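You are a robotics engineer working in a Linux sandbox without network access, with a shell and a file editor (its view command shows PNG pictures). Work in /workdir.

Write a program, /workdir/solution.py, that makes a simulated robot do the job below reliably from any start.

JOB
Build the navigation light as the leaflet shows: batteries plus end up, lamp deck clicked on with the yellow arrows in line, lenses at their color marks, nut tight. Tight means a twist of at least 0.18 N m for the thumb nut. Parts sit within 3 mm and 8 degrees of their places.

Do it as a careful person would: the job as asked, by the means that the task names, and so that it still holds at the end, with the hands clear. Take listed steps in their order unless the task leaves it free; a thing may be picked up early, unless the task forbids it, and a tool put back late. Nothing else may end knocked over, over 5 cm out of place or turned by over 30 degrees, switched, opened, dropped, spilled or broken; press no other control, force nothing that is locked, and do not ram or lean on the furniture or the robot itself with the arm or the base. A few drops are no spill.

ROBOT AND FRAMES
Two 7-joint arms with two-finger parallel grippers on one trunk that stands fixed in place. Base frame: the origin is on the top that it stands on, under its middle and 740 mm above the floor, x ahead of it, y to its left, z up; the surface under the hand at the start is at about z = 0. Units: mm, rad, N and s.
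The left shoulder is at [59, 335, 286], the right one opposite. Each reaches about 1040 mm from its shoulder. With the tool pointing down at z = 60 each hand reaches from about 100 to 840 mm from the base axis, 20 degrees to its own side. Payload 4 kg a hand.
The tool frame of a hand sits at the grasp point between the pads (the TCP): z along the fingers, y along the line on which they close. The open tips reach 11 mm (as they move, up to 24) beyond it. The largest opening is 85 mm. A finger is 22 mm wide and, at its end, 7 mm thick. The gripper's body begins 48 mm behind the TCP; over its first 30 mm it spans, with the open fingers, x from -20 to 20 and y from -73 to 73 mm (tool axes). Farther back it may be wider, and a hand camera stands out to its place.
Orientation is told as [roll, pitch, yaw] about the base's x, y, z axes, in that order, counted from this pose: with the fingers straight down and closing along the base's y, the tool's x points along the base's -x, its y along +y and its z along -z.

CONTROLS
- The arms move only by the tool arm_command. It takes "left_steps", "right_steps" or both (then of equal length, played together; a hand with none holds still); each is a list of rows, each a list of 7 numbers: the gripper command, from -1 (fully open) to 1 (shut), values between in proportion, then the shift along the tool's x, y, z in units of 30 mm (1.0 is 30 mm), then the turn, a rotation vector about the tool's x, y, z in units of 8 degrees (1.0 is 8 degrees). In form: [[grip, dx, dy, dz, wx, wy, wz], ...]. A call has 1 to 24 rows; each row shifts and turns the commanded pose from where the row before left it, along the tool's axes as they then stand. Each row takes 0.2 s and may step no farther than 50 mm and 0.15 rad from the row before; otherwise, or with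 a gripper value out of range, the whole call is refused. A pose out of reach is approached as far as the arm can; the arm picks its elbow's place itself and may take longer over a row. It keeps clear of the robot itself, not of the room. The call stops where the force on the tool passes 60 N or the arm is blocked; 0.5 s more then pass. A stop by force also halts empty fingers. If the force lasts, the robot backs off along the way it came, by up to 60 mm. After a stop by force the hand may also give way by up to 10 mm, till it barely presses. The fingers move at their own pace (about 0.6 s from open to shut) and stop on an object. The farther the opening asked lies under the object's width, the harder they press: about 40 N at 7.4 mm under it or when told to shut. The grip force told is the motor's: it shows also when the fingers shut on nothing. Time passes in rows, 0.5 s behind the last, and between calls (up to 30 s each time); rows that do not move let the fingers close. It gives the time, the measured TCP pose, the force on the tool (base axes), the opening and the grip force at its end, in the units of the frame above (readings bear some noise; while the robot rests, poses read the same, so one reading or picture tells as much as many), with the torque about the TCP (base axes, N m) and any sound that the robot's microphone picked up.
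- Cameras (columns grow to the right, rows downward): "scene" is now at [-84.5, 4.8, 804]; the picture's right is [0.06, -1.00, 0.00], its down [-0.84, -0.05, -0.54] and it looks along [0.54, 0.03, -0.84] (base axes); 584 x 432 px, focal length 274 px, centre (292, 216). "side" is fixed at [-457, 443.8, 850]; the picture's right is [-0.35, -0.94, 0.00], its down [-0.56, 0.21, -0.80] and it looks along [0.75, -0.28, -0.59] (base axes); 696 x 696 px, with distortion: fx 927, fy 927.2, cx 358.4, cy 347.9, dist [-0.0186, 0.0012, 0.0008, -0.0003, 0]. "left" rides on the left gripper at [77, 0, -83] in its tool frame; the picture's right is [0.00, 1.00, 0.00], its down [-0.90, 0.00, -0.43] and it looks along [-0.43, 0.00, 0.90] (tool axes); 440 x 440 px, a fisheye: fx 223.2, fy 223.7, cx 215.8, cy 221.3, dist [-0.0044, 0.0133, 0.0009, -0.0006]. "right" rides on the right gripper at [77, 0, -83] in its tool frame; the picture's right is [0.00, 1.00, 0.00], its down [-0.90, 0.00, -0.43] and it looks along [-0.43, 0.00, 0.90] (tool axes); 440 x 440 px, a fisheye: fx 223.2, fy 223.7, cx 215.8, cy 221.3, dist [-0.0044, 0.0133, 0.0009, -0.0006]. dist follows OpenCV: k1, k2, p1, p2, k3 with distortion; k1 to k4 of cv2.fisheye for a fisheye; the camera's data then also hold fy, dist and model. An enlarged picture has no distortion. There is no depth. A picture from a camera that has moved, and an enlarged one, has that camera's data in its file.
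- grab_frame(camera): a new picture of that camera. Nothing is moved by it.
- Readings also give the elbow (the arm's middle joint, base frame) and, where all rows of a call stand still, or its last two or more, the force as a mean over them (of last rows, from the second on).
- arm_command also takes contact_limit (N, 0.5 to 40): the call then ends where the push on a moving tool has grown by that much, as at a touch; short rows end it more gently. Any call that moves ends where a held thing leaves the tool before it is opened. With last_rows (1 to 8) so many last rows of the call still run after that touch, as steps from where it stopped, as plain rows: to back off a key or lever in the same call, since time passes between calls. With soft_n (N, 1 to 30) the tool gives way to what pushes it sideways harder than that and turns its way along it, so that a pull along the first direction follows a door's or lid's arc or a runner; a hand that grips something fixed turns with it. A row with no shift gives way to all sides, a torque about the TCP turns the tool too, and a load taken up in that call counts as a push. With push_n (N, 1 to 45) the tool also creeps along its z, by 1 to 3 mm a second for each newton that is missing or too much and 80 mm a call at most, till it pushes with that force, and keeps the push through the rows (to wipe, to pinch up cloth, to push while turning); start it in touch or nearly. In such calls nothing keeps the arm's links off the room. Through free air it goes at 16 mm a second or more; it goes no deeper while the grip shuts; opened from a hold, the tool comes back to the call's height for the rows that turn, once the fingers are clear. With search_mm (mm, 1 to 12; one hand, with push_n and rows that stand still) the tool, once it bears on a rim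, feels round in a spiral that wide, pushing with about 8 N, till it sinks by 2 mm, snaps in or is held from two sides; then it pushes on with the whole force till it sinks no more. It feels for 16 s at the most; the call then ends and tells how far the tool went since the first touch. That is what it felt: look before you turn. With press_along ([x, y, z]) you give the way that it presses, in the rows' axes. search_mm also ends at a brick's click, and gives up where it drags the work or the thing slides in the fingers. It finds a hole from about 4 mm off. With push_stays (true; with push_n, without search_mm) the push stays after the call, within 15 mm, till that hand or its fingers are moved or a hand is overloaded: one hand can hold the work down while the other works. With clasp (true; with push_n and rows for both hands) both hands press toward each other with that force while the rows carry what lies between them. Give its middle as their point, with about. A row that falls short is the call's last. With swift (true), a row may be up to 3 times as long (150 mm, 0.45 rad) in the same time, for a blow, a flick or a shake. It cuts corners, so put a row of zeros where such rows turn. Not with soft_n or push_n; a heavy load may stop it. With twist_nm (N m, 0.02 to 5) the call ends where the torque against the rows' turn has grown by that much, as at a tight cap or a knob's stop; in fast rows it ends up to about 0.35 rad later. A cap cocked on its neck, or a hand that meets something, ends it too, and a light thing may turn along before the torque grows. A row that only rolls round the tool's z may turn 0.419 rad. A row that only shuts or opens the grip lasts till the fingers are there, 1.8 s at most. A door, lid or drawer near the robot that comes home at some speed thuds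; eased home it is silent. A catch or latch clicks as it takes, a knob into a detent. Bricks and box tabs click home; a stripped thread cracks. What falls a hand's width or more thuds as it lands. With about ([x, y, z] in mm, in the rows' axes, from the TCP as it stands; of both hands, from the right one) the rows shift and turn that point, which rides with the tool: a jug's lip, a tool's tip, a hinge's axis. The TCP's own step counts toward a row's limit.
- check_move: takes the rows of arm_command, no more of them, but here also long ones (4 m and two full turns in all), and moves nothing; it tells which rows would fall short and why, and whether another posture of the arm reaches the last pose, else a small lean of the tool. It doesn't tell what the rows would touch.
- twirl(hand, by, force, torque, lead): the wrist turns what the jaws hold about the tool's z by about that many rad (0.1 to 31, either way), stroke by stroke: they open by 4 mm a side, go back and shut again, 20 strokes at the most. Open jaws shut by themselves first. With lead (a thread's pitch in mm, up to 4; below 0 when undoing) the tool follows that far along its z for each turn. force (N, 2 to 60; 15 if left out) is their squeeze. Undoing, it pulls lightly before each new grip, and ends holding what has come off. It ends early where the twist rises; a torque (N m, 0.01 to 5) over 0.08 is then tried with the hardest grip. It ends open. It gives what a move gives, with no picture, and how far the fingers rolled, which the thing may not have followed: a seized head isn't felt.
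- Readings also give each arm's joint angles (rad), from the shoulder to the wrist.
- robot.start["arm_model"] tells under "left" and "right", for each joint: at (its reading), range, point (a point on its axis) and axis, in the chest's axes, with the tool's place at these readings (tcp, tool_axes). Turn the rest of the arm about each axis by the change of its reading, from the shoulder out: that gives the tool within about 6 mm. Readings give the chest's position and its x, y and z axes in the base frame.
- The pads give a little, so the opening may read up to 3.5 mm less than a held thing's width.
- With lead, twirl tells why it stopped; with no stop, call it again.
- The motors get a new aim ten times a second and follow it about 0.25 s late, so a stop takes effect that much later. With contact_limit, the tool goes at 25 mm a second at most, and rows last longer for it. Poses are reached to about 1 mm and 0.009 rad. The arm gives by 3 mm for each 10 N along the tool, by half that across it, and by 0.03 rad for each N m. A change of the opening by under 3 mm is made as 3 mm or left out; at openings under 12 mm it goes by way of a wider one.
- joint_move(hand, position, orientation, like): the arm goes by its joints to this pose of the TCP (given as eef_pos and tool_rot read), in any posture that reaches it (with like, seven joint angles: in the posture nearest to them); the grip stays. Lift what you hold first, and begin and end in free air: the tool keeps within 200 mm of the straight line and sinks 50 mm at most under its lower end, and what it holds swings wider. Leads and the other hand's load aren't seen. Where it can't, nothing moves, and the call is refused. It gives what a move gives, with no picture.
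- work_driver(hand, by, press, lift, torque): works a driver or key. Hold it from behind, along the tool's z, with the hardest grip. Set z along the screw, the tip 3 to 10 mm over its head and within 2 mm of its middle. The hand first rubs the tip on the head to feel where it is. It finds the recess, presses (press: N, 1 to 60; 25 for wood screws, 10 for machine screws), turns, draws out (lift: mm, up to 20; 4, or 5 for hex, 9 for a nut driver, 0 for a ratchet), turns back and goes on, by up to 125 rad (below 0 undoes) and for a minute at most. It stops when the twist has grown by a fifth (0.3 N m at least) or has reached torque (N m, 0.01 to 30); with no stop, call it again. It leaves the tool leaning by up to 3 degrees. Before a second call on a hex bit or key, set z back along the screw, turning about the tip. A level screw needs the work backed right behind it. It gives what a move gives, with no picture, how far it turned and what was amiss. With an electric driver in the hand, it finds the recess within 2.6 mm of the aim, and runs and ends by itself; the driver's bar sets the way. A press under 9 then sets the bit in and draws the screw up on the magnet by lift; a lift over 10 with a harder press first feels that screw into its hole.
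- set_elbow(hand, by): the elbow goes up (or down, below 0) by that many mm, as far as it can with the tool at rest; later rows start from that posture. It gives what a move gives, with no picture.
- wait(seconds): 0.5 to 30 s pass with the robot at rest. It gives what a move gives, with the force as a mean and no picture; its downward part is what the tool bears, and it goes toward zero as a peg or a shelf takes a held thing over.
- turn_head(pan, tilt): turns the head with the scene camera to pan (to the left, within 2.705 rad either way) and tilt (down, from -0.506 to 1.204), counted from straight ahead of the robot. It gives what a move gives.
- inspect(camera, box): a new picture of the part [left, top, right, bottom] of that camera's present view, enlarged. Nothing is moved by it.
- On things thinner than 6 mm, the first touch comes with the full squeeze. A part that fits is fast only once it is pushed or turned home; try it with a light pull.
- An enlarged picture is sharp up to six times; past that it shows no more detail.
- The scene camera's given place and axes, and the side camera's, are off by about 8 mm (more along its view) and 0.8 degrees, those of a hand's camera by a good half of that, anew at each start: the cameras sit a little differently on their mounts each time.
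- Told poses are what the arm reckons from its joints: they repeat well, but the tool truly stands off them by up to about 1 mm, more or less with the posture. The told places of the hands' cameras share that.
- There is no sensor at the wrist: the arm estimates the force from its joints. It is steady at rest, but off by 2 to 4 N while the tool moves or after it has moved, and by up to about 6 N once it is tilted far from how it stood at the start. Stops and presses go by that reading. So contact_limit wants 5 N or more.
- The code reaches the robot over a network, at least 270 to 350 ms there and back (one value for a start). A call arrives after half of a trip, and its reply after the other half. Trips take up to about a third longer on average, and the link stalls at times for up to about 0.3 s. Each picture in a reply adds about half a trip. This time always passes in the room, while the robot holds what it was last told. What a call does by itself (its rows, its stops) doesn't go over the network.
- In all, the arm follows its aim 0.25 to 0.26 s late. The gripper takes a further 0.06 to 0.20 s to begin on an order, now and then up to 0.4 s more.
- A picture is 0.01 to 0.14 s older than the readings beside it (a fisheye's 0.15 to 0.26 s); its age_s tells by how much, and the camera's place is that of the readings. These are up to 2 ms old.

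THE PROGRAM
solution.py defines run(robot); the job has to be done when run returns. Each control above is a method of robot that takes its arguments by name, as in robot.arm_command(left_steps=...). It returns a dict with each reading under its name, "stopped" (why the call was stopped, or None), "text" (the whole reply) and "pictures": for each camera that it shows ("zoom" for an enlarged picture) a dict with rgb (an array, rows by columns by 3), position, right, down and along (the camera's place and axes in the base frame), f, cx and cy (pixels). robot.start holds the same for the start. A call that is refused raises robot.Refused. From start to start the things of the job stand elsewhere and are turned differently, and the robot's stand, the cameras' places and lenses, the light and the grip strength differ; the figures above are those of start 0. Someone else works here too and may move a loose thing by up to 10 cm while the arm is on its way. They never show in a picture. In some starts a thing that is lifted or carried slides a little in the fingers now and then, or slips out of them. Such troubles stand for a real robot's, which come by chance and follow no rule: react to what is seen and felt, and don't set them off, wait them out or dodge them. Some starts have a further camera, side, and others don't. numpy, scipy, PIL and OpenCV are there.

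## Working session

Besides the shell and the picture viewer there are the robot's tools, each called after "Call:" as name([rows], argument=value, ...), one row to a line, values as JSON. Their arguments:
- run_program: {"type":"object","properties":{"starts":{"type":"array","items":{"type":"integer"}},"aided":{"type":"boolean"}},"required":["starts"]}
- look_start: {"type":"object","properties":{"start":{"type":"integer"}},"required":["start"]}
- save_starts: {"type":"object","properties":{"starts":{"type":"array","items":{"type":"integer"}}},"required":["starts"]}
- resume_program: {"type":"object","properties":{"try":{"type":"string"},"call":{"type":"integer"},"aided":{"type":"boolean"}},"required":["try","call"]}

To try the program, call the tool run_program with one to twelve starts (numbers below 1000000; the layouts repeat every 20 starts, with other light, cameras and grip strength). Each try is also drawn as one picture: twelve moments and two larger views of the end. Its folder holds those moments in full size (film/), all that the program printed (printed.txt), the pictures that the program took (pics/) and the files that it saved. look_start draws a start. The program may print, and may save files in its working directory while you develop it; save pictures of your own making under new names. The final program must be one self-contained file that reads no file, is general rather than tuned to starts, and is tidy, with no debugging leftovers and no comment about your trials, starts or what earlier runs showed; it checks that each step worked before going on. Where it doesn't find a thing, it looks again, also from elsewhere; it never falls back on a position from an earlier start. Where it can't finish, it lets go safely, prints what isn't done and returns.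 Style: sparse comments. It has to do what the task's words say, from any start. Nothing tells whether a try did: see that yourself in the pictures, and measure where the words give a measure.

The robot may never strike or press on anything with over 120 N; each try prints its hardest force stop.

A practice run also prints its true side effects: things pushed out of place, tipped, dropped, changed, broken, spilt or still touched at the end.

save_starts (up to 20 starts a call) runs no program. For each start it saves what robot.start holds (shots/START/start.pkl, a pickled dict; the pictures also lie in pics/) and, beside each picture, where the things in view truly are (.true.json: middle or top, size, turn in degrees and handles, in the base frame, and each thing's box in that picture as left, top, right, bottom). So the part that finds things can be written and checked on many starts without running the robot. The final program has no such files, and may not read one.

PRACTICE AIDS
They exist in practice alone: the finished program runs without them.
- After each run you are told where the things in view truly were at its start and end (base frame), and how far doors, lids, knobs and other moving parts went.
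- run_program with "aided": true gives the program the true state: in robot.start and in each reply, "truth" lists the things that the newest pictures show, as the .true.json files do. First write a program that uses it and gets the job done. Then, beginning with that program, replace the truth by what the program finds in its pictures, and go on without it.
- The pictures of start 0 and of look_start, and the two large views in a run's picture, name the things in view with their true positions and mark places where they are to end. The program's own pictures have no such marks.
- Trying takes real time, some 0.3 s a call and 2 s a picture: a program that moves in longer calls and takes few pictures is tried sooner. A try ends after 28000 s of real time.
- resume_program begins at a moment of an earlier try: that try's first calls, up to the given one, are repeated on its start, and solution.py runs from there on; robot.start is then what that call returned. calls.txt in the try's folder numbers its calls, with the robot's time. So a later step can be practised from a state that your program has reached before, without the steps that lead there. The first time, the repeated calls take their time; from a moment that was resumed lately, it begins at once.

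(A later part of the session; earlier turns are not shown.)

Call:
run_program(starts=[170,1012,175,177,178,179,180,181,183,185,189,190])

```text
start 170: the program ran to its end; ended at 946 s after 422 calls; force stops 0; side effects: none; picture: runs/054_start170/film.png
truly, at the start (base frame, mm): light base middle [264.0, -151.0, 22.0], turned -68.0 degrees; battery middle [407.0, 444.0, 25.0], turned 7.0 degrees; battery middle [299.0, 286.0, 25.0], turned -149.0 degrees; battery middle [385.0, -11.0, 25.0], turned -89.0 degrees; battery middle [435.0, 97.0, 25.0], turned -23.0 degrees; seal ring middle [224.0, 286.0, 4.0], turned 152.0 degrees; lamp ring middle [323.0, 196.0, 10.0], turned -115.0 degrees; lens segment middle [370.0, 135.0, 18.0], turned 51.0 degrees; lens segment middle [479.0, 191.0, 18.0], turned -164.0 degrees; lens segment middle [334.0, 446.0, 18.0], turned 131.0 degrees; lid middle [488.0, 17.0, 8.0], turned -29.0 degrees; lamp deck middle [251.0, 29.0, 32.0], turned -96.0 degrees; thumb nut middle [393.0, 27.0, 8.0], turned 98.0 degrees; cell block middle [420.0, 268.0, 9.0], turned -90.0 degrees; navigation light leaflet middle [661.0, 63.0, 133.0], turned -88.0 degrees
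truly, at the end (base frame, mm): light base middle [272.0, -153.0, 22.0], turned -77.0 degrees; battery middle [264.0, -165.0, 43.0], turned -94.0 degrees; battery middle [279.0, -141.0, 43.0], turned 49.0 degrees; battery middle [283.0, -160.0, 43.0], turned -60.0 degrees; battery middle [260.0, -146.0, 43.0], turned -75.0 degrees; seal ring middle [272.0, -154.0, 28.0], turned -174.0 degrees; lamp ring middle [272.0, -154.0, 90.0], turned 179.0 degrees; lens segment middle [280.0, -134.0, 92.0], turned 69.0 degrees; lens segment middle [288.0, -169.0, 92.0], turned -44.0 degrees; lens segment middle [254.0, -158.0, 92.0], turned -167.0 degrees; lid middle [272.0, -154.0, 115.0], turned -96.0 degrees; lamp deck middle [272.0, -154.0, 84.0], turned -77.0 degrees; thumb nut middle [272.0, -154.0, 131.0], turned -40.0 degrees

start 1012: the program ran to its end; ended at 949 s after 425 calls; force stops 0; side effects: none; picture: runs/054_start1012/film.png
truly, at the start (base frame, mm): light base middle [275.0, -317.0, 22.0], turned -99.0 degrees; battery middle [359.0, 73.0, 25.0], turned 162.0 degrees; battery middle [412.0, 27.0, 25.0], turned -90.0 degrees; battery middle [473.0, 170.0, 25.0], turned 106.0 degrees; battery middle [450.0, -77.0, 25.0], turned 87.0 degrees; seal ring middle [594.0, 345.0, 4.0], turned 95.0 degrees; lamp ring middle [275.0, 59.0, 10.0], turned -19.0 degrees; lens segment middle [489.0, -68.0, 18.0], turned 150.0 degrees; lens segment middle [188.0, 113.0, 18.0], turned -67.0 degrees; lens segment middle [317.0, 276.0, 18.0], turned -179.0 degrees; lid middle [351.0, -42.0, 8.0], turned -154.0 degrees; lamp deck middle [311.0, -160.0, 32.0], turned 151.0 degrees; thumb nut middle [403.0, -271.0, 8.0], turned 174.0 degrees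; navigation light leaflet middle [631.0, -64.0, 133.0], turned -90.0 degrees; cell block middle [420.0, 168.0, 9.0], turned -90.0 degrees
truly, at the end (base frame, mm): light base middle [221.0, -57.0, 22.0], turned -78.0 degrees; battery middle [209.0, -49.0, 43.0], turned 130.0 degrees; battery middle [232.0, -64.0, 43.0], turned -42.0 degrees; battery middle [214.0, -69.0, 43.0], turned 103.0 degrees; battery middle [229.0, -46.0, 43.0], turned 4.0 degrees; seal ring middle [221.0, -57.0, 28.0], turned -33.0 degrees; lamp ring middle [221.0, -58.0, 90.0], turned -46.0 degrees; lens segment middle [229.0, -38.0, 92.0], turned 68.0 degrees; lens segment middle [236.0, -73.0, 92.0], turned -46.0 degrees; lens segment middle [202.0, -62.0, 92.0], turned -167.0 degrees; lid middle [221.0, -58.0, 116.0], turned -103.0 degrees; lamp deck middle [221.0, -57.0, 84.0], turned -78.0 degrees; thumb nut middle [221.0, -57.0, 131.0], turned -173.0 degrees

start 175: the program ran to its end; ended at 1028 s after 465 calls; force stops 0; side effects: none; picture: runs/054_start175/film.png
truly, at the start (base frame, mm): light base middle [270.0, -2.0, 22.0], turned 90.0 degrees; battery middle [369.0, -134.0, 25.0], turned -72.0 degrees; battery middle [253.0, 297.0, 25.0], turned -70.0 degrees; battery middle [197.0, 92.0, 25.0], turned -159.0 degrees; battery middle [235.0, 75.0, 25.0], turned 92.0 degrees; seal ring middle [291.0, -174.0, 4.0], turned -179.0 degrees; lamp ring middle [398.0, 23.0, 10.0], turned 37.0 degrees; lens segment middle [404.0, -26.0, 18.0], turned 53.0 degrees; lens segment middle [83.0, 195.0, 18.0], turned 16.0 degrees; lens segment middle [406.0, 131.0, 18.0], turned -36.0 degrees; lid middle [129.0, -21.0, 8.0], turned 20.0 degrees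; lamp deck middle [132.0, -196.0, 32.0], turned -147.0 degrees; thumb nut middle [305.0, -272.0, 8.0], turned 33.0 degrees; navigation light leaflet middle [562.0, -107.0, 133.0], turned -94.0 degrees; cell block middle [320.0, 168.0, 9.0], turned -90.0 degrees
truly, at the end (base frame, mm): light base middle [271.0, -1.0, 22.0], turned 81.0 degrees; battery middle [262.0, 10.0, 43.0], turned 15.0 degrees; battery middle [279.0, -13.0, 43.0], turned -44.0 degrees; battery middle [282.0, 7.0, 43.0], turned 177.0 degrees; battery middle [259.0, -10.0, 43.0], turned 7.0 degrees; seal ring middle [270.0, -1.0, 28.0], turned 174.0 degrees; lamp ring middle [271.0, -1.0, 90.0], turned 9.0 degrees; lens segment middle [256.0, -17.0, 92.0], turned -135.0 degrees; lens segment middle [263.0, 19.0, 92.0], turned 114.0 degrees; lens segment middle [290.0, -5.0, 92.0], turned -10.0 degrees; lid middle [271.0, -1.0, 116.0], turned -33.0 degrees; lamp deck middle [271.0, -1.0, 84.0], turned 81.0 degrees; thumb nut middle [271.0, -1.0, 131.0], turned -87.0 degrees

start 177: the program ran to its end; ended at 960 s after 455 calls; force stops 0; side effects: none; picture: runs/054_start177/film.png
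truly, at the start (base frame, mm): light base middle [315.0, -29.0, 22.0], turned 92.0 degrees; battery middle [415.0, -16.0, 25.0], turned 23.0 degrees; battery middle [397.0, -99.0, 25.0], turned -17.0 degrees; battery middle [193.0, -10.0, 25.0], turned 77.0 degrees; battery middle [341.0, 236.0, 25.0], turned -60.0 degrees; seal ring middle [231.0, 84.0, 4.0], turned -12.0 degrees; lamp ring middle [358.0, -168.0, 10.0], turned 40.0 degrees; lens segment middle [420.0, 189.0, 18.0], turned 179.0 degrees; lens segment middle [345.0, 309.0, 18.0], turned -147.0 degrees; lens segment middle [252.0, 197.0, 18.0], turned -147.0 degrees; lid middle [205.0, -321.0, 8.0], turned 70.0 degrees; lamp deck middle [116.0, -51.0, 32.0], turned -1.0 degrees; thumb nut middle [375.0, -214.0, 8.0], turned -149.0 degrees; cell block middle [370.0, 118.0, 9.0], turned -90.0 degrees; navigation light leaflet middle [593.0, -3.0, 133.0], turned -86.0 degrees
truly, at the end (base frame, mm): light base middle [323.0, -28.0, 22.0], turned 85.0 degrees; battery middle [313.0, -37.0, 43.0], turned 3.0 degrees; battery middle [334.0, -19.0, 43.0], turned -17.0 degrees; battery middle [332.0, -39.0, 43.0], turned -33.0 degrees; battery middle [314.0, -18.0, 43.0], turned -129.0 degrees; seal ring middle [323.0, -28.0, 28.0], turned -41.0 degrees; lamp ring middle [323.0, -28.0, 90.0], turned 20.0 degrees; lens segment middle [310.0, -44.0, 92.0], turned -128.0 degrees; lens segment middle [313.0, -9.0, 92.0], turned 119.0 degrees; lens segment middle [343.0, -29.0, 92.0], turned -3.0 degrees; lid middle [323.0, -28.0, 116.0], turned 104.0 degrees; lamp deck middle [323.0, -28.0, 84.0], turned 86.0 degrees; thumb nut middle [323.0, -28.0, 131.0], turned 167.0 degrees
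Setback: the fingers missed the lamp ring.

start 178: the program ran to its end; ended at 989 s after 446 calls; force stops 0; side effects: none; picture: runs/054_start178/film.png
truly, at the start (base frame, mm): light base middle [259.0, -53.0, 22.0], turned -76.0 degrees; battery middle [383.0, 290.0, 25.0], turned 0.0 degrees; battery middle [368.0, 14.0, 25.0], turned 113.0 degrees; battery middle [434.0, 22.0, 25.0], turned 134.0 degrees; battery middle [208.0, 366.0, 25.0], turned 57.0 degrees; seal ring middle [292.0, 303.0, 4.0], turned 108.0 degrees; lamp ring middle [245.0, -245.0, 10.0], turned 67.0 degrees; lens segment middle [291.0, 74.0, 18.0], turned -25.0 degrees; lens segment middle [422.0, 401.0, 18.0], turned -135.0 degrees; lens segment middle [271.0, 200.0, 18.0], turned 106.0 degrees; lid middle [381.0, -229.0, 8.0], turned -173.0 degrees; lamp deck middle [61.0, -124.0, 32.0], turned -160.0 degrees; thumb nut middle [275.0, -355.0, 8.0], turned 130.0 degrees; navigation light leaflet middle [593.0, 87.0, 133.0], turned -97.0 degrees; cell block middle [370.0, 168.0, 9.0], turned -90.0 degrees
truly, at the end (base frame, mm): light base middle [267.0, -56.0, 22.0], turned -83.0 degrees; battery middle [276.0, -45.0, 43.0], turned -169.0 degrees; battery middle [256.0, -47.0, 43.0], turned 114.0 degrees; battery middle [277.0, -65.0, 43.0], turned 178.0 degrees; battery middle [259.0, -67.0, 43.0], turned -12.0 degrees; seal ring middle [267.0, -56.0, 28.0], turned 34.0 degrees; lamp ring middle [267.0, -57.0, 90.0], turned 76.0 degrees; lens segment middle [276.0, -38.0, 92.0], turned 64.0 degrees; lens segment middle [280.0, -74.0, 92.0], turned -49.0 degrees; lens segment middle [247.0, -60.0, 92.0], turned -173.0 degrees; lid middle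 [266.0, -57.0, 115.0], turned 135.0 degrees; lamp deck middle [267.0, -57.0, 84.0], turned -82.0 degrees; thumb nut middle [267.0, -57.0, 131.0], turned 36.0 degrees

start 179: the program ran to its end; ended at 964 s after 431 calls; force stops 0; side effects: none; picture: runs/054_start179/film.png
truly, at the start (base frame, mm): light base middle [340.0, -66.0, 22.0], turned -103.0 degrees; battery middle [341.0, 286.0, 25.0], turned -42.0 degrees; battery middle [368.0, 245.0, 25.0], turned -168.0 degrees; battery middle [120.0, 37.0, 25.0], turned 123.0 degrees; battery middle [435.0, 69.0, 25.0], turned -18.0 degrees; seal ring middle [198.0, -108.0, 4.0], turned -2.0 degrees; lamp ring middle [453.0, -6.0, 10.0], turned 40.0 degrees; lens segment middle [456.0, -150.0, 18.0], turned 81.0 degrees; lens segment middle [169.0, 16.0, 18.0], turned 152.0 degrees; lens segment middle [281.0, 67.0, 18.0], turned -20.0 degrees; lid middle [337.0, -348.0, 8.0], turned 8.0 degrees; lamp deck middle [283.0, -217.0, 32.0], turned -158.0 degrees; thumb nut middle [376.0, -163.0, 8.0], turned -65.0 degrees; cell block middle [370.0, 118.0, 9.0], turned -90.0 degrees; navigation light leaflet middle [613.0, -31.0, 133.0], turned -88.0 degrees
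truly, at the end (base frame, mm): light base middle [293.0, -15.0, 22.0], turned -109.0 degrees; battery middle [280.0, -21.0, 43.0], turned -57.0 degrees; battery middle [305.0, -9.0, 43.0], turned -42.0 degrees; battery middle [299.0, -27.0, 43.0], turned 78.0 degrees; battery middle [287.0, -2.0, 43.0], turned -21.0 degrees; seal ring middle [292.0, -15.0, 28.0], turned -39.0 degrees; lamp ring middle [293.0, -15.0, 90.0], turned 22.0 degrees; lens segment middle [310.0, -3.0, 92.0], turned 36.0 degrees; lens segment middle [297.0, -36.0, 92.0], turned -77.0 degrees; lens segment middle [274.0, -9.0, 92.0], turned 161.0 degrees; lid middle [293.0, -15.0, 116.0], turned 87.0 degrees; lamp deck middle [293.0, -15.0, 84.0], turned -110.0 degrees; thumb nut middle [293.0, -15.0, 131.0], turned -128.0 degrees

start 180: the program ran to its end; ended at 1291 s after 591 calls; force stops 0; side effects: none; picture: runs/054_start180/film.png
truly, at the start (base frame, mm): light base middle [557.0, 161.0, 22.0], turned 114.0 degrees; battery middle [396.0, 3.0, 25.0], turned -11.0 degrees; battery middle [756.0, -29.0, 25.0], turned 156.0 degrees; battery middle [524.0, 8.0, 25.0], turned 29.0 degrees; battery middle [686.0, 19.0, 25.0], turned 74.0 degrees; seal ring middle [701.0, 159.0, 4.0], turned -117.0 degrees; lamp ring middle [362.0, 139.0, 10.0], turned 105.0 degrees; lens segment middle [755.0, -111.0, 18.0], turned -101.0 degrees; lens segment middle [554.0, -134.0, 18.0], turned -154.0 degrees; lens segment middle [627.0, -164.0, 18.0], turned -112.0 degrees; lid middle [466.0, -116.0, 8.0], turned 13.0 degrees; lamp deck middle [223.0, 103.0, 32.0], turned 115.0 degrees; thumb nut middle [235.0, -69.0, 8.0], turned 94.0 degrees; navigation light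 leaflet middle [479.0, -318.0, 133.0], turned 178.0 degrees; cell block middle [618.0, -70.0, 9.0], turned -180.0 degrees
truly, at the end (base frame, mm): light base middle [557.0, 162.0, 22.0], turned 16.0 degrees; battery middle [550.0, 150.0, 43.0], turned -171.0 degrees; battery middle [564.0, 174.0, 43.0], turned -22.0 degrees; battery middle [545.0, 169.0, 43.0], turned -75.0 degrees; battery middle [570.0, 155.0, 43.0], turned -74.0 degrees; seal ring middle [557.0, 162.0, 28.0], turned 170.0 degrees; lamp ring middle [557.0, 162.0, 90.0], turned 31.0 degrees; lens segment middle [537.0, 168.0, 92.0], turned 162.0 degrees; lens segment middle [571.0, 178.0, 92.0], turned 50.0 degrees; lens segment middle [563.0, 144.0, 92.0], turned -74.0 degrees; lid middle [557.0, 163.0, 116.0], turned -42.0 degrees; lamp deck middle [557.0, 162.0, 84.0], turned 17.0 degrees; thumb nut middle [557.0, 162.0, 131.0], turned 9.0 degrees
Setback: the battery slipped out of the hand.
Setback: the red lens slipped out of the hand.
Setback: the red lens does not keep its place.

start 181: the program ran to its end; ended at 1056 s after 490 calls; force stops 0; side effects: none; picture: runs/054_start181/film.png
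truly, at the start (base frame, mm): light base middle [123.0, 55.0, 22.0], turned 2.0 degrees; battery middle [280.0, 10.0, 25.0], turned -66.0 degrees; battery middle [171.0, 257.0, 25.0], turned 42.0 degrees; battery middle [430.0, 40.0, 25.0], turned 90.0 degrees; battery middle [231.0, 431.0, 25.0], turned -85.0 degrees; seal ring middle [306.0, -69.0, 4.0], turned -85.0 degrees; lamp ring middle [433.0, 81.0, 10.0], turned 122.0 degrees; lens segment middle [317.0, 81.0, 18.0], turned -129.0 degrees; lens segment middle [245.0, 178.0, 18.0], turned 68.0 degrees; lens segment middle [334.0, 388.0, 18.0], turned -56.0 degrees; lid middle [71.0, -221.0, 8.0], turned 92.0 degrees; lamp deck middle [168.0, -109.0, 32.0], turned 136.0 degrees; thumb nut middle [317.0, -143.0, 8.0], turned 42.0 degrees; navigation light leaflet middle [580.0, 107.0, 133.0], turned -92.0 degrees; cell block middle [320.0, 218.0, 9.0], turned -90.0 degrees
truly, at the end (base frame, mm): light base middle [428.0, -224.0, 22.0], turned 4.0 degrees; battery middle [419.0, -234.0, 43.0], turned -157.0 degrees; battery middle [418.0, -215.0, 43.0], turned 161.0 degrees; battery middle [437.0, -213.0, 43.0], turned 79.0 degrees; battery middle [438.0, -232.0, 43.0], turned -66.0 degrees; seal ring middle [428.0, -223.0, 28.0], turned -139.0 degrees; lamp ring middle [427.0, -224.0, 90.0], turned 98.0 degrees; lens segment middle [409.0, -214.0, 92.0], turned 151.0 degrees; lens segment middle [444.0, -211.0, 92.0], turned 39.0 degrees; lens segment middle [429.0, -244.0, 92.0], turned -87.0 degrees; lid middle [428.0, -224.0, 115.0], turned 94.0 degrees; lamp deck middle [428.0, -224.0, 84.0], turned 5.0 degrees; thumb nut middle [428.0, -224.0, 131.0], turned -84.0 degrees
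Setback: the seal ring slipped out of the hand.
Setback: the fingers missed the lamp ring.

start 183: the program ran to its end; ended at 916 s after 444 calls; force stops 0; side effects: none; picture: runs/054_start183/film.png
truly, at the start (base frame, mm): light base middle [147.0, 126.0, 22.0], turned 9.0 degrees; battery middle [235.0, 95.0, 25.0], turned -178.0 degrees; battery middle [257.0, 195.0, 25.0], turned 89.0 degrees; battery middle [226.0, 261.0, 25.0], turned 170.0 degrees; battery middle [233.0, 145.0, 25.0], turned -115.0 degrees; seal ring middle [197.0, 399.0, 4.0], turned -7.0 degrees; lamp ring middle [59.0, -144.0, 10.0], turned -42.0 degrees; lens segment middle [356.0, 47.0, 18.0], turned -166.0 degrees; lens segment middle [307.0, 2.0, 18.0], turned -159.0 degrees; lens segment middle [479.0, 305.0, 18.0], turned -46.0 degrees; lid middle [267.0, -257.0, 8.0], turned 149.0 degrees; lamp deck middle [169.0, -98.0, 32.0], turned 5.0 degrees; thumb nut middle [353.0, -110.0, 8.0], turned 14.0 degrees; navigation light leaflet middle [567.0, 7.0, 133.0], turned -89.0 degrees; cell block middle [320.0, 218.0, 9.0], turned -90.0 degrees
truly, at the end (base frame, mm): light base middle [150.0, 121.0, 22.0], turned -11.0 degrees; battery middle [138.0, 114.0, 43.0], turned 176.0 degrees; battery middle [158.0, 109.0, 43.0], turned 14.0 degrees; battery middle [142.0, 133.0, 43.0], turned 114.0 degrees; battery middle [162.0, 129.0, 43.0], turned 179.0 degrees; seal ring middle [151.0, 122.0, 28.0], turned 54.0 degrees; lamp ring middle [151.0, 121.0, 90.0], turned -81.0 degrees; lens segment middle [136.0, 136.0, 92.0], turned 135.0 degrees; lens segment middle [171.0, 129.0, 92.0], turned 21.0 degrees; lens segment middle [147.0, 102.0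, 92.0], turned -102.0 degrees; lid middle [151.0, 121.0, 116.0], turned -172.0 degrees; lamp deck middle [150.0, 121.0, 84.0], turned -11.0 degrees; thumb nut middle [150.0, 121.0, 131.0], turned -71.0 degrees
Setback: the fingers missed the lamp ring.

start 185: the program ran to its end; ended at 1106 s after 507 calls; force stops 0; side effects: none; picture: runs/054_start185/film.png
truly, at the start (base frame, mm): light base middle [211.0, -99.0, 22.0], turned 93.0 degrees; battery middle [205.0, 169.0, 25.0], turned 127.0 degrees; battery middle [276.0, 224.0, 25.0], turned -7.0 degrees; battery middle [118.0, 120.0, 25.0], turned -132.0 degrees; battery middle [330.0, -3.0, 25.0], turned -17.0 degrees; seal ring middle [54.0, -154.0, 4.0], turned 176.0 degrees; lamp ring middle [312.0, -381.0, 10.0], turned 69.0 degrees; lens segment middle [110.0, 50.0, 18.0], turned -61.0 degrees; lens segment middle [307.0, -159.0, 18.0], turned 64.0 degrees; lens segment middle [193.0, 2.0, 18.0], turned 85.0 degrees; lid middle [203.0, -370.0, 8.0], turned 157.0 degrees; lamp deck middle [182.0, -206.0, 32.0], turned 164.0 degrees; thumb nut middle [225.0, -491.0, 8.0], turned -144.0 degrees; navigation light leaflet middle [470.0, -178.0, 133.0], turned -88.0 degrees; cell block middle [270.0, 68.0, 9.0], turned -90.0 degrees
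truly, at the end (base frame, mm): light base middle [207.0, -89.0, 22.0], turned 95.0 degrees; battery middle [216.0, -79.0, 43.0], turned -23.0 degrees; battery middle [199.0, -100.0, 43.0], turned -17.0 degrees; battery middle [217.0, -98.0, 43.0], turned -172.0 degrees; battery middle [196.0, -80.0, 43.0], turned -120.0 degrees; seal ring middle [207.0, -89.0, 28.0], turned -170.0 degrees; lamp ring middle [207.0, -89.0, 90.0], turned 72.0 degrees; lens segment middle [196.0, -108.0, 92.0], turned -119.0 degrees; lens segment middle [194.0, -72.0, 92.0], turned 127.0 degrees; lens segment middle [226.0, -88.0, 92.0], turned 5.0 degrees; lid middle [207.0, -89.0, 116.0], turned 137.0 degrees; lamp deck middle [207.0, -89.0, 84.0], turned 96.0 degrees; thumb nut middle [207.0, -89.0, 131.0], turned 40.0 degrees

start 189: the program ran to its end; ended at 1062 s after 489 calls; force stops 0; side effects: none; picture: runs/054_start189/film.png
truly, at the start (base frame, mm): light base middle [379.0, 75.0, 22.0], turned 91.0 degrees; battery middle [335.0, 155.0, 25.0], turned -97.0 degrees; battery middle [463.0, 159.0, 25.0], turned 157.0 degrees; battery middle [194.0, 458.0, 25.0], turned 136.0 degrees; battery middle [490.0, -49.0, 25.0], turned -95.0 degrees; seal ring middle [336.0, -76.0, 4.0], turned 98.0 degrees; lamp ring middle [435.0, -35.0, 10.0], turned -23.0 degrees; lens segment middle [289.0, 386.0, 18.0], turned 51.0 degrees; lens segment middle [283.0, 251.0, 18.0], turned -123.0 degrees; lens segment middle [446.0, 488.0, 18.0], turned -1.0 degrees; lid middle [437.0, -119.0, 8.0], turned -76.0 degrees; lamp deck middle [220.0, 28.0, 32.0], turned -134.0 degrees; thumb nut middle [515.0, -162.0, 8.0], turned -99.0 degrees; cell block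 middle [420.0, 268.0, 9.0], turned -90.0 degrees; navigation light leaflet middle [627.0, 166.0, 133.0], turned -87.0 degrees
truly, at the end (base frame, mm): light base middle [382.0, 78.0, 22.0], turned 90.0 degrees; battery middle [373.0, 88.0, 43.0], turned -42.0 degrees; battery middle [393.0, 68.0, 43.0], turned 152.0 degrees; battery middle [373.0, 69.0, 43.0], turned -179.0 degrees; battery middle [392.0, 88.0, 43.0], turned 30.0 degrees; seal ring middle [383.0, 78.0, 28.0], turned 109.0 degrees; lamp ring middle [382.0, 79.0, 90.0], turned -25.0 degrees; lens segment middle [370.0, 61.0, 92.0], turned -123.0 degrees; lens segment middle [371.0, 96.0, 92.0], turned 124.0 degrees; lens segment middle [401.0, 78.0, 92.0], turned 0.0 degrees; lid middle [382.0, 79.0, 116.0], turned -78.0 degrees; lamp deck middle [382.0, 78.0, 84.0], turned 90.0 degrees; thumb nut middle [382.0, 78.0, 131.0], turned -161.0 degrees

start 190: the program ran to its end; ended at 1112 s after 488 calls; force stops 0; side effects: none; picture: runs/054_start190/film.png
truly, at the start (base frame, mm): light base middle [264.0, -151.0, 22.0], turned -68.0 degrees; battery middle [407.0, 444.0, 25.0], turned 7.0 degrees; battery middle [299.0, 286.0, 25.0], turned -149.0 degrees; battery middle [385.0, -11.0, 25.0], turned -89.0 degrees; battery middle [435.0, 97.0, 25.0], turned -23.0 degrees; seal ring middle [224.0, 286.0, 4.0], turned 152.0 degrees; lamp ring middle [323.0, 196.0, 10.0], turned -115.0 degrees; lens segment middle [370.0, 135.0, 18.0], turned 51.0 degrees; lens segment middle [479.0, 191.0, 18.0], turned -164.0 degrees; lens segment middle [334.0, 446.0, 18.0], turned 131.0 degrees; lid middle [488.0, 17.0, 8.0], turned -29.0 degrees; lamp deck middle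 [251.0, 29.0, 32.0], turned -96.0 degrees; thumb nut middle [393.0, 27.0, 8.0], turned 98.0 degrees; cell block middle [420.0, 268.0, 9.0], turned -90.0 degrees; navigation light leaflet middle [661.0, 63.0, 133.0], turned -88.0 degrees
truly, at the end (base frame, mm): light base middle [258.0, -152.0, 22.0], turned -72.0 degrees; battery middle [252.0, -164.0, 43.0], turned 18.0 degrees; battery middle [264.0, -139.0, 43.0], turned 53.0 degrees; battery middle [270.0, -158.0, 43.0], turned -55.0 degrees; battery middle [246.0, -145.0, 43.0], turned -71.0 degrees; seal ring middle [259.0, -152.0, 28.0], turned -173.0 degrees; lamp ring middle [258.0, -152.0, 90.0], turned -118.0 degrees; lens segment middle [265.0, -132.0, 92.0], turned 72.0 degrees; lens segment middle [275.0, -166.0, 92.0], turned -40.0 degrees; lens segment middle [240.0, -157.0, 92.0], turned -164.0 degrees; lid middle [259.0, -152.0, 115.0], turned -95.0 degrees; lamp deck middle [259.0, -152.0, 84.0], turned -73.0 degrees; thumb nut middle [259.0, -152.0, 131.0], turned -22.0 degrees
Setback: the battery slipped out of the hand.
Setback: the white lens slipped out of the hand.
```

View /workdir/runs/054_start180/film.png

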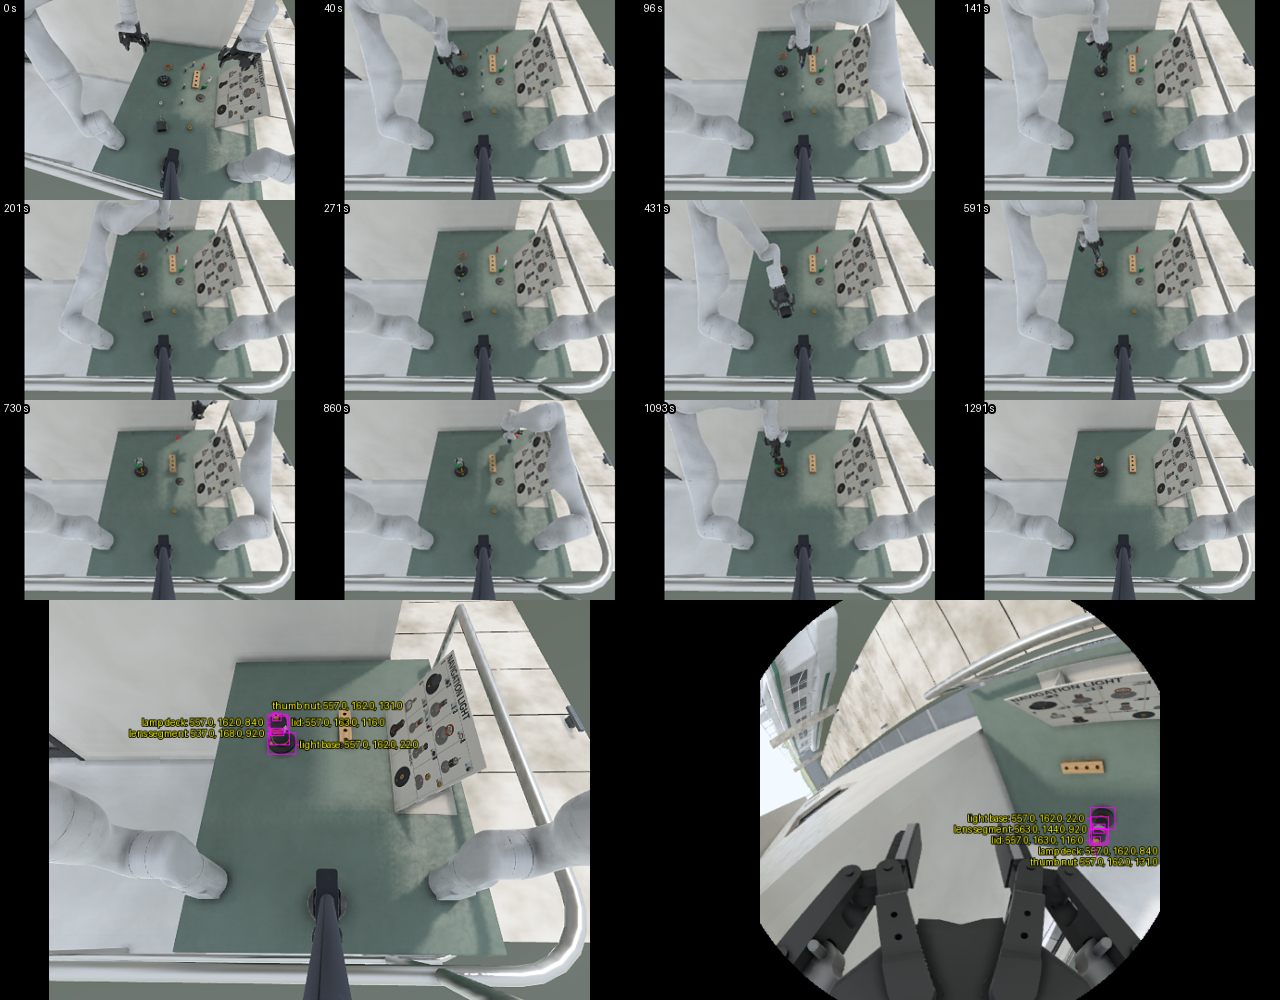

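```bash
cd /workdir; cp solution.py dev/solution_final.py; cmp solution.py runs/054_start190/solution.py && echo same; for d in runs/054_*; do echo "$d: $(cat $d/printed.txt | tr '\n' ' ')"; done; grep -nE "open\(|pickle|truth|dbg|imwrite|imread" solution.py; wc -l solution.py; grep -n "#" solution.py | head -40
```

```text
same
runs/054_start1012: 
runs/054_start170: 
runs/054_start175: 
runs/054_start177: Setback: the fingers missed the lamp ring. 
runs/054_start178: 
runs/054_start179: 
runs/054_start180: Setback: the battery slipped out of the hand. Setback: the red lens slipped out of the hand. Setback: the red lens does not keep its place. 
runs/054_start181: Setback: the seal ring slipped out of the hand. Setback: the fingers missed the lamp ring. 
runs/054_start183: Setback: the fingers missed the lamp ring. 
runs/054_start185: 
runs/054_start189: 
runs/054_start190: Setback: the battery slipped out of the hand. Setback: the white lens slipped out of the hand. 
2081 solution.py
84:# ---------------------------------------------------------------- arms and free space
216:# ---------------------------------------------------------------- shapes
406:# ---------------------------------------------------------------- seeing
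769:# ---------------------------------------------------------------- moving and looking
948:            # With the upper arm upright, the first and third joints can unwind against each other.
1036:# ---------------------------------------------------------------- keeping track of the parts
1039:# Heights of a part's bottom in its seat and where it first meets the light, over the base's or else the deck's bottom.
1304:# ---------------------------------------------------------------- picking up and putting down
1717:# ---------------------------------------------------------------- the job
1721:# Ways in which the seal ring hangs on the battery holder: shift toward its low side, height, tilt in degrees.
```

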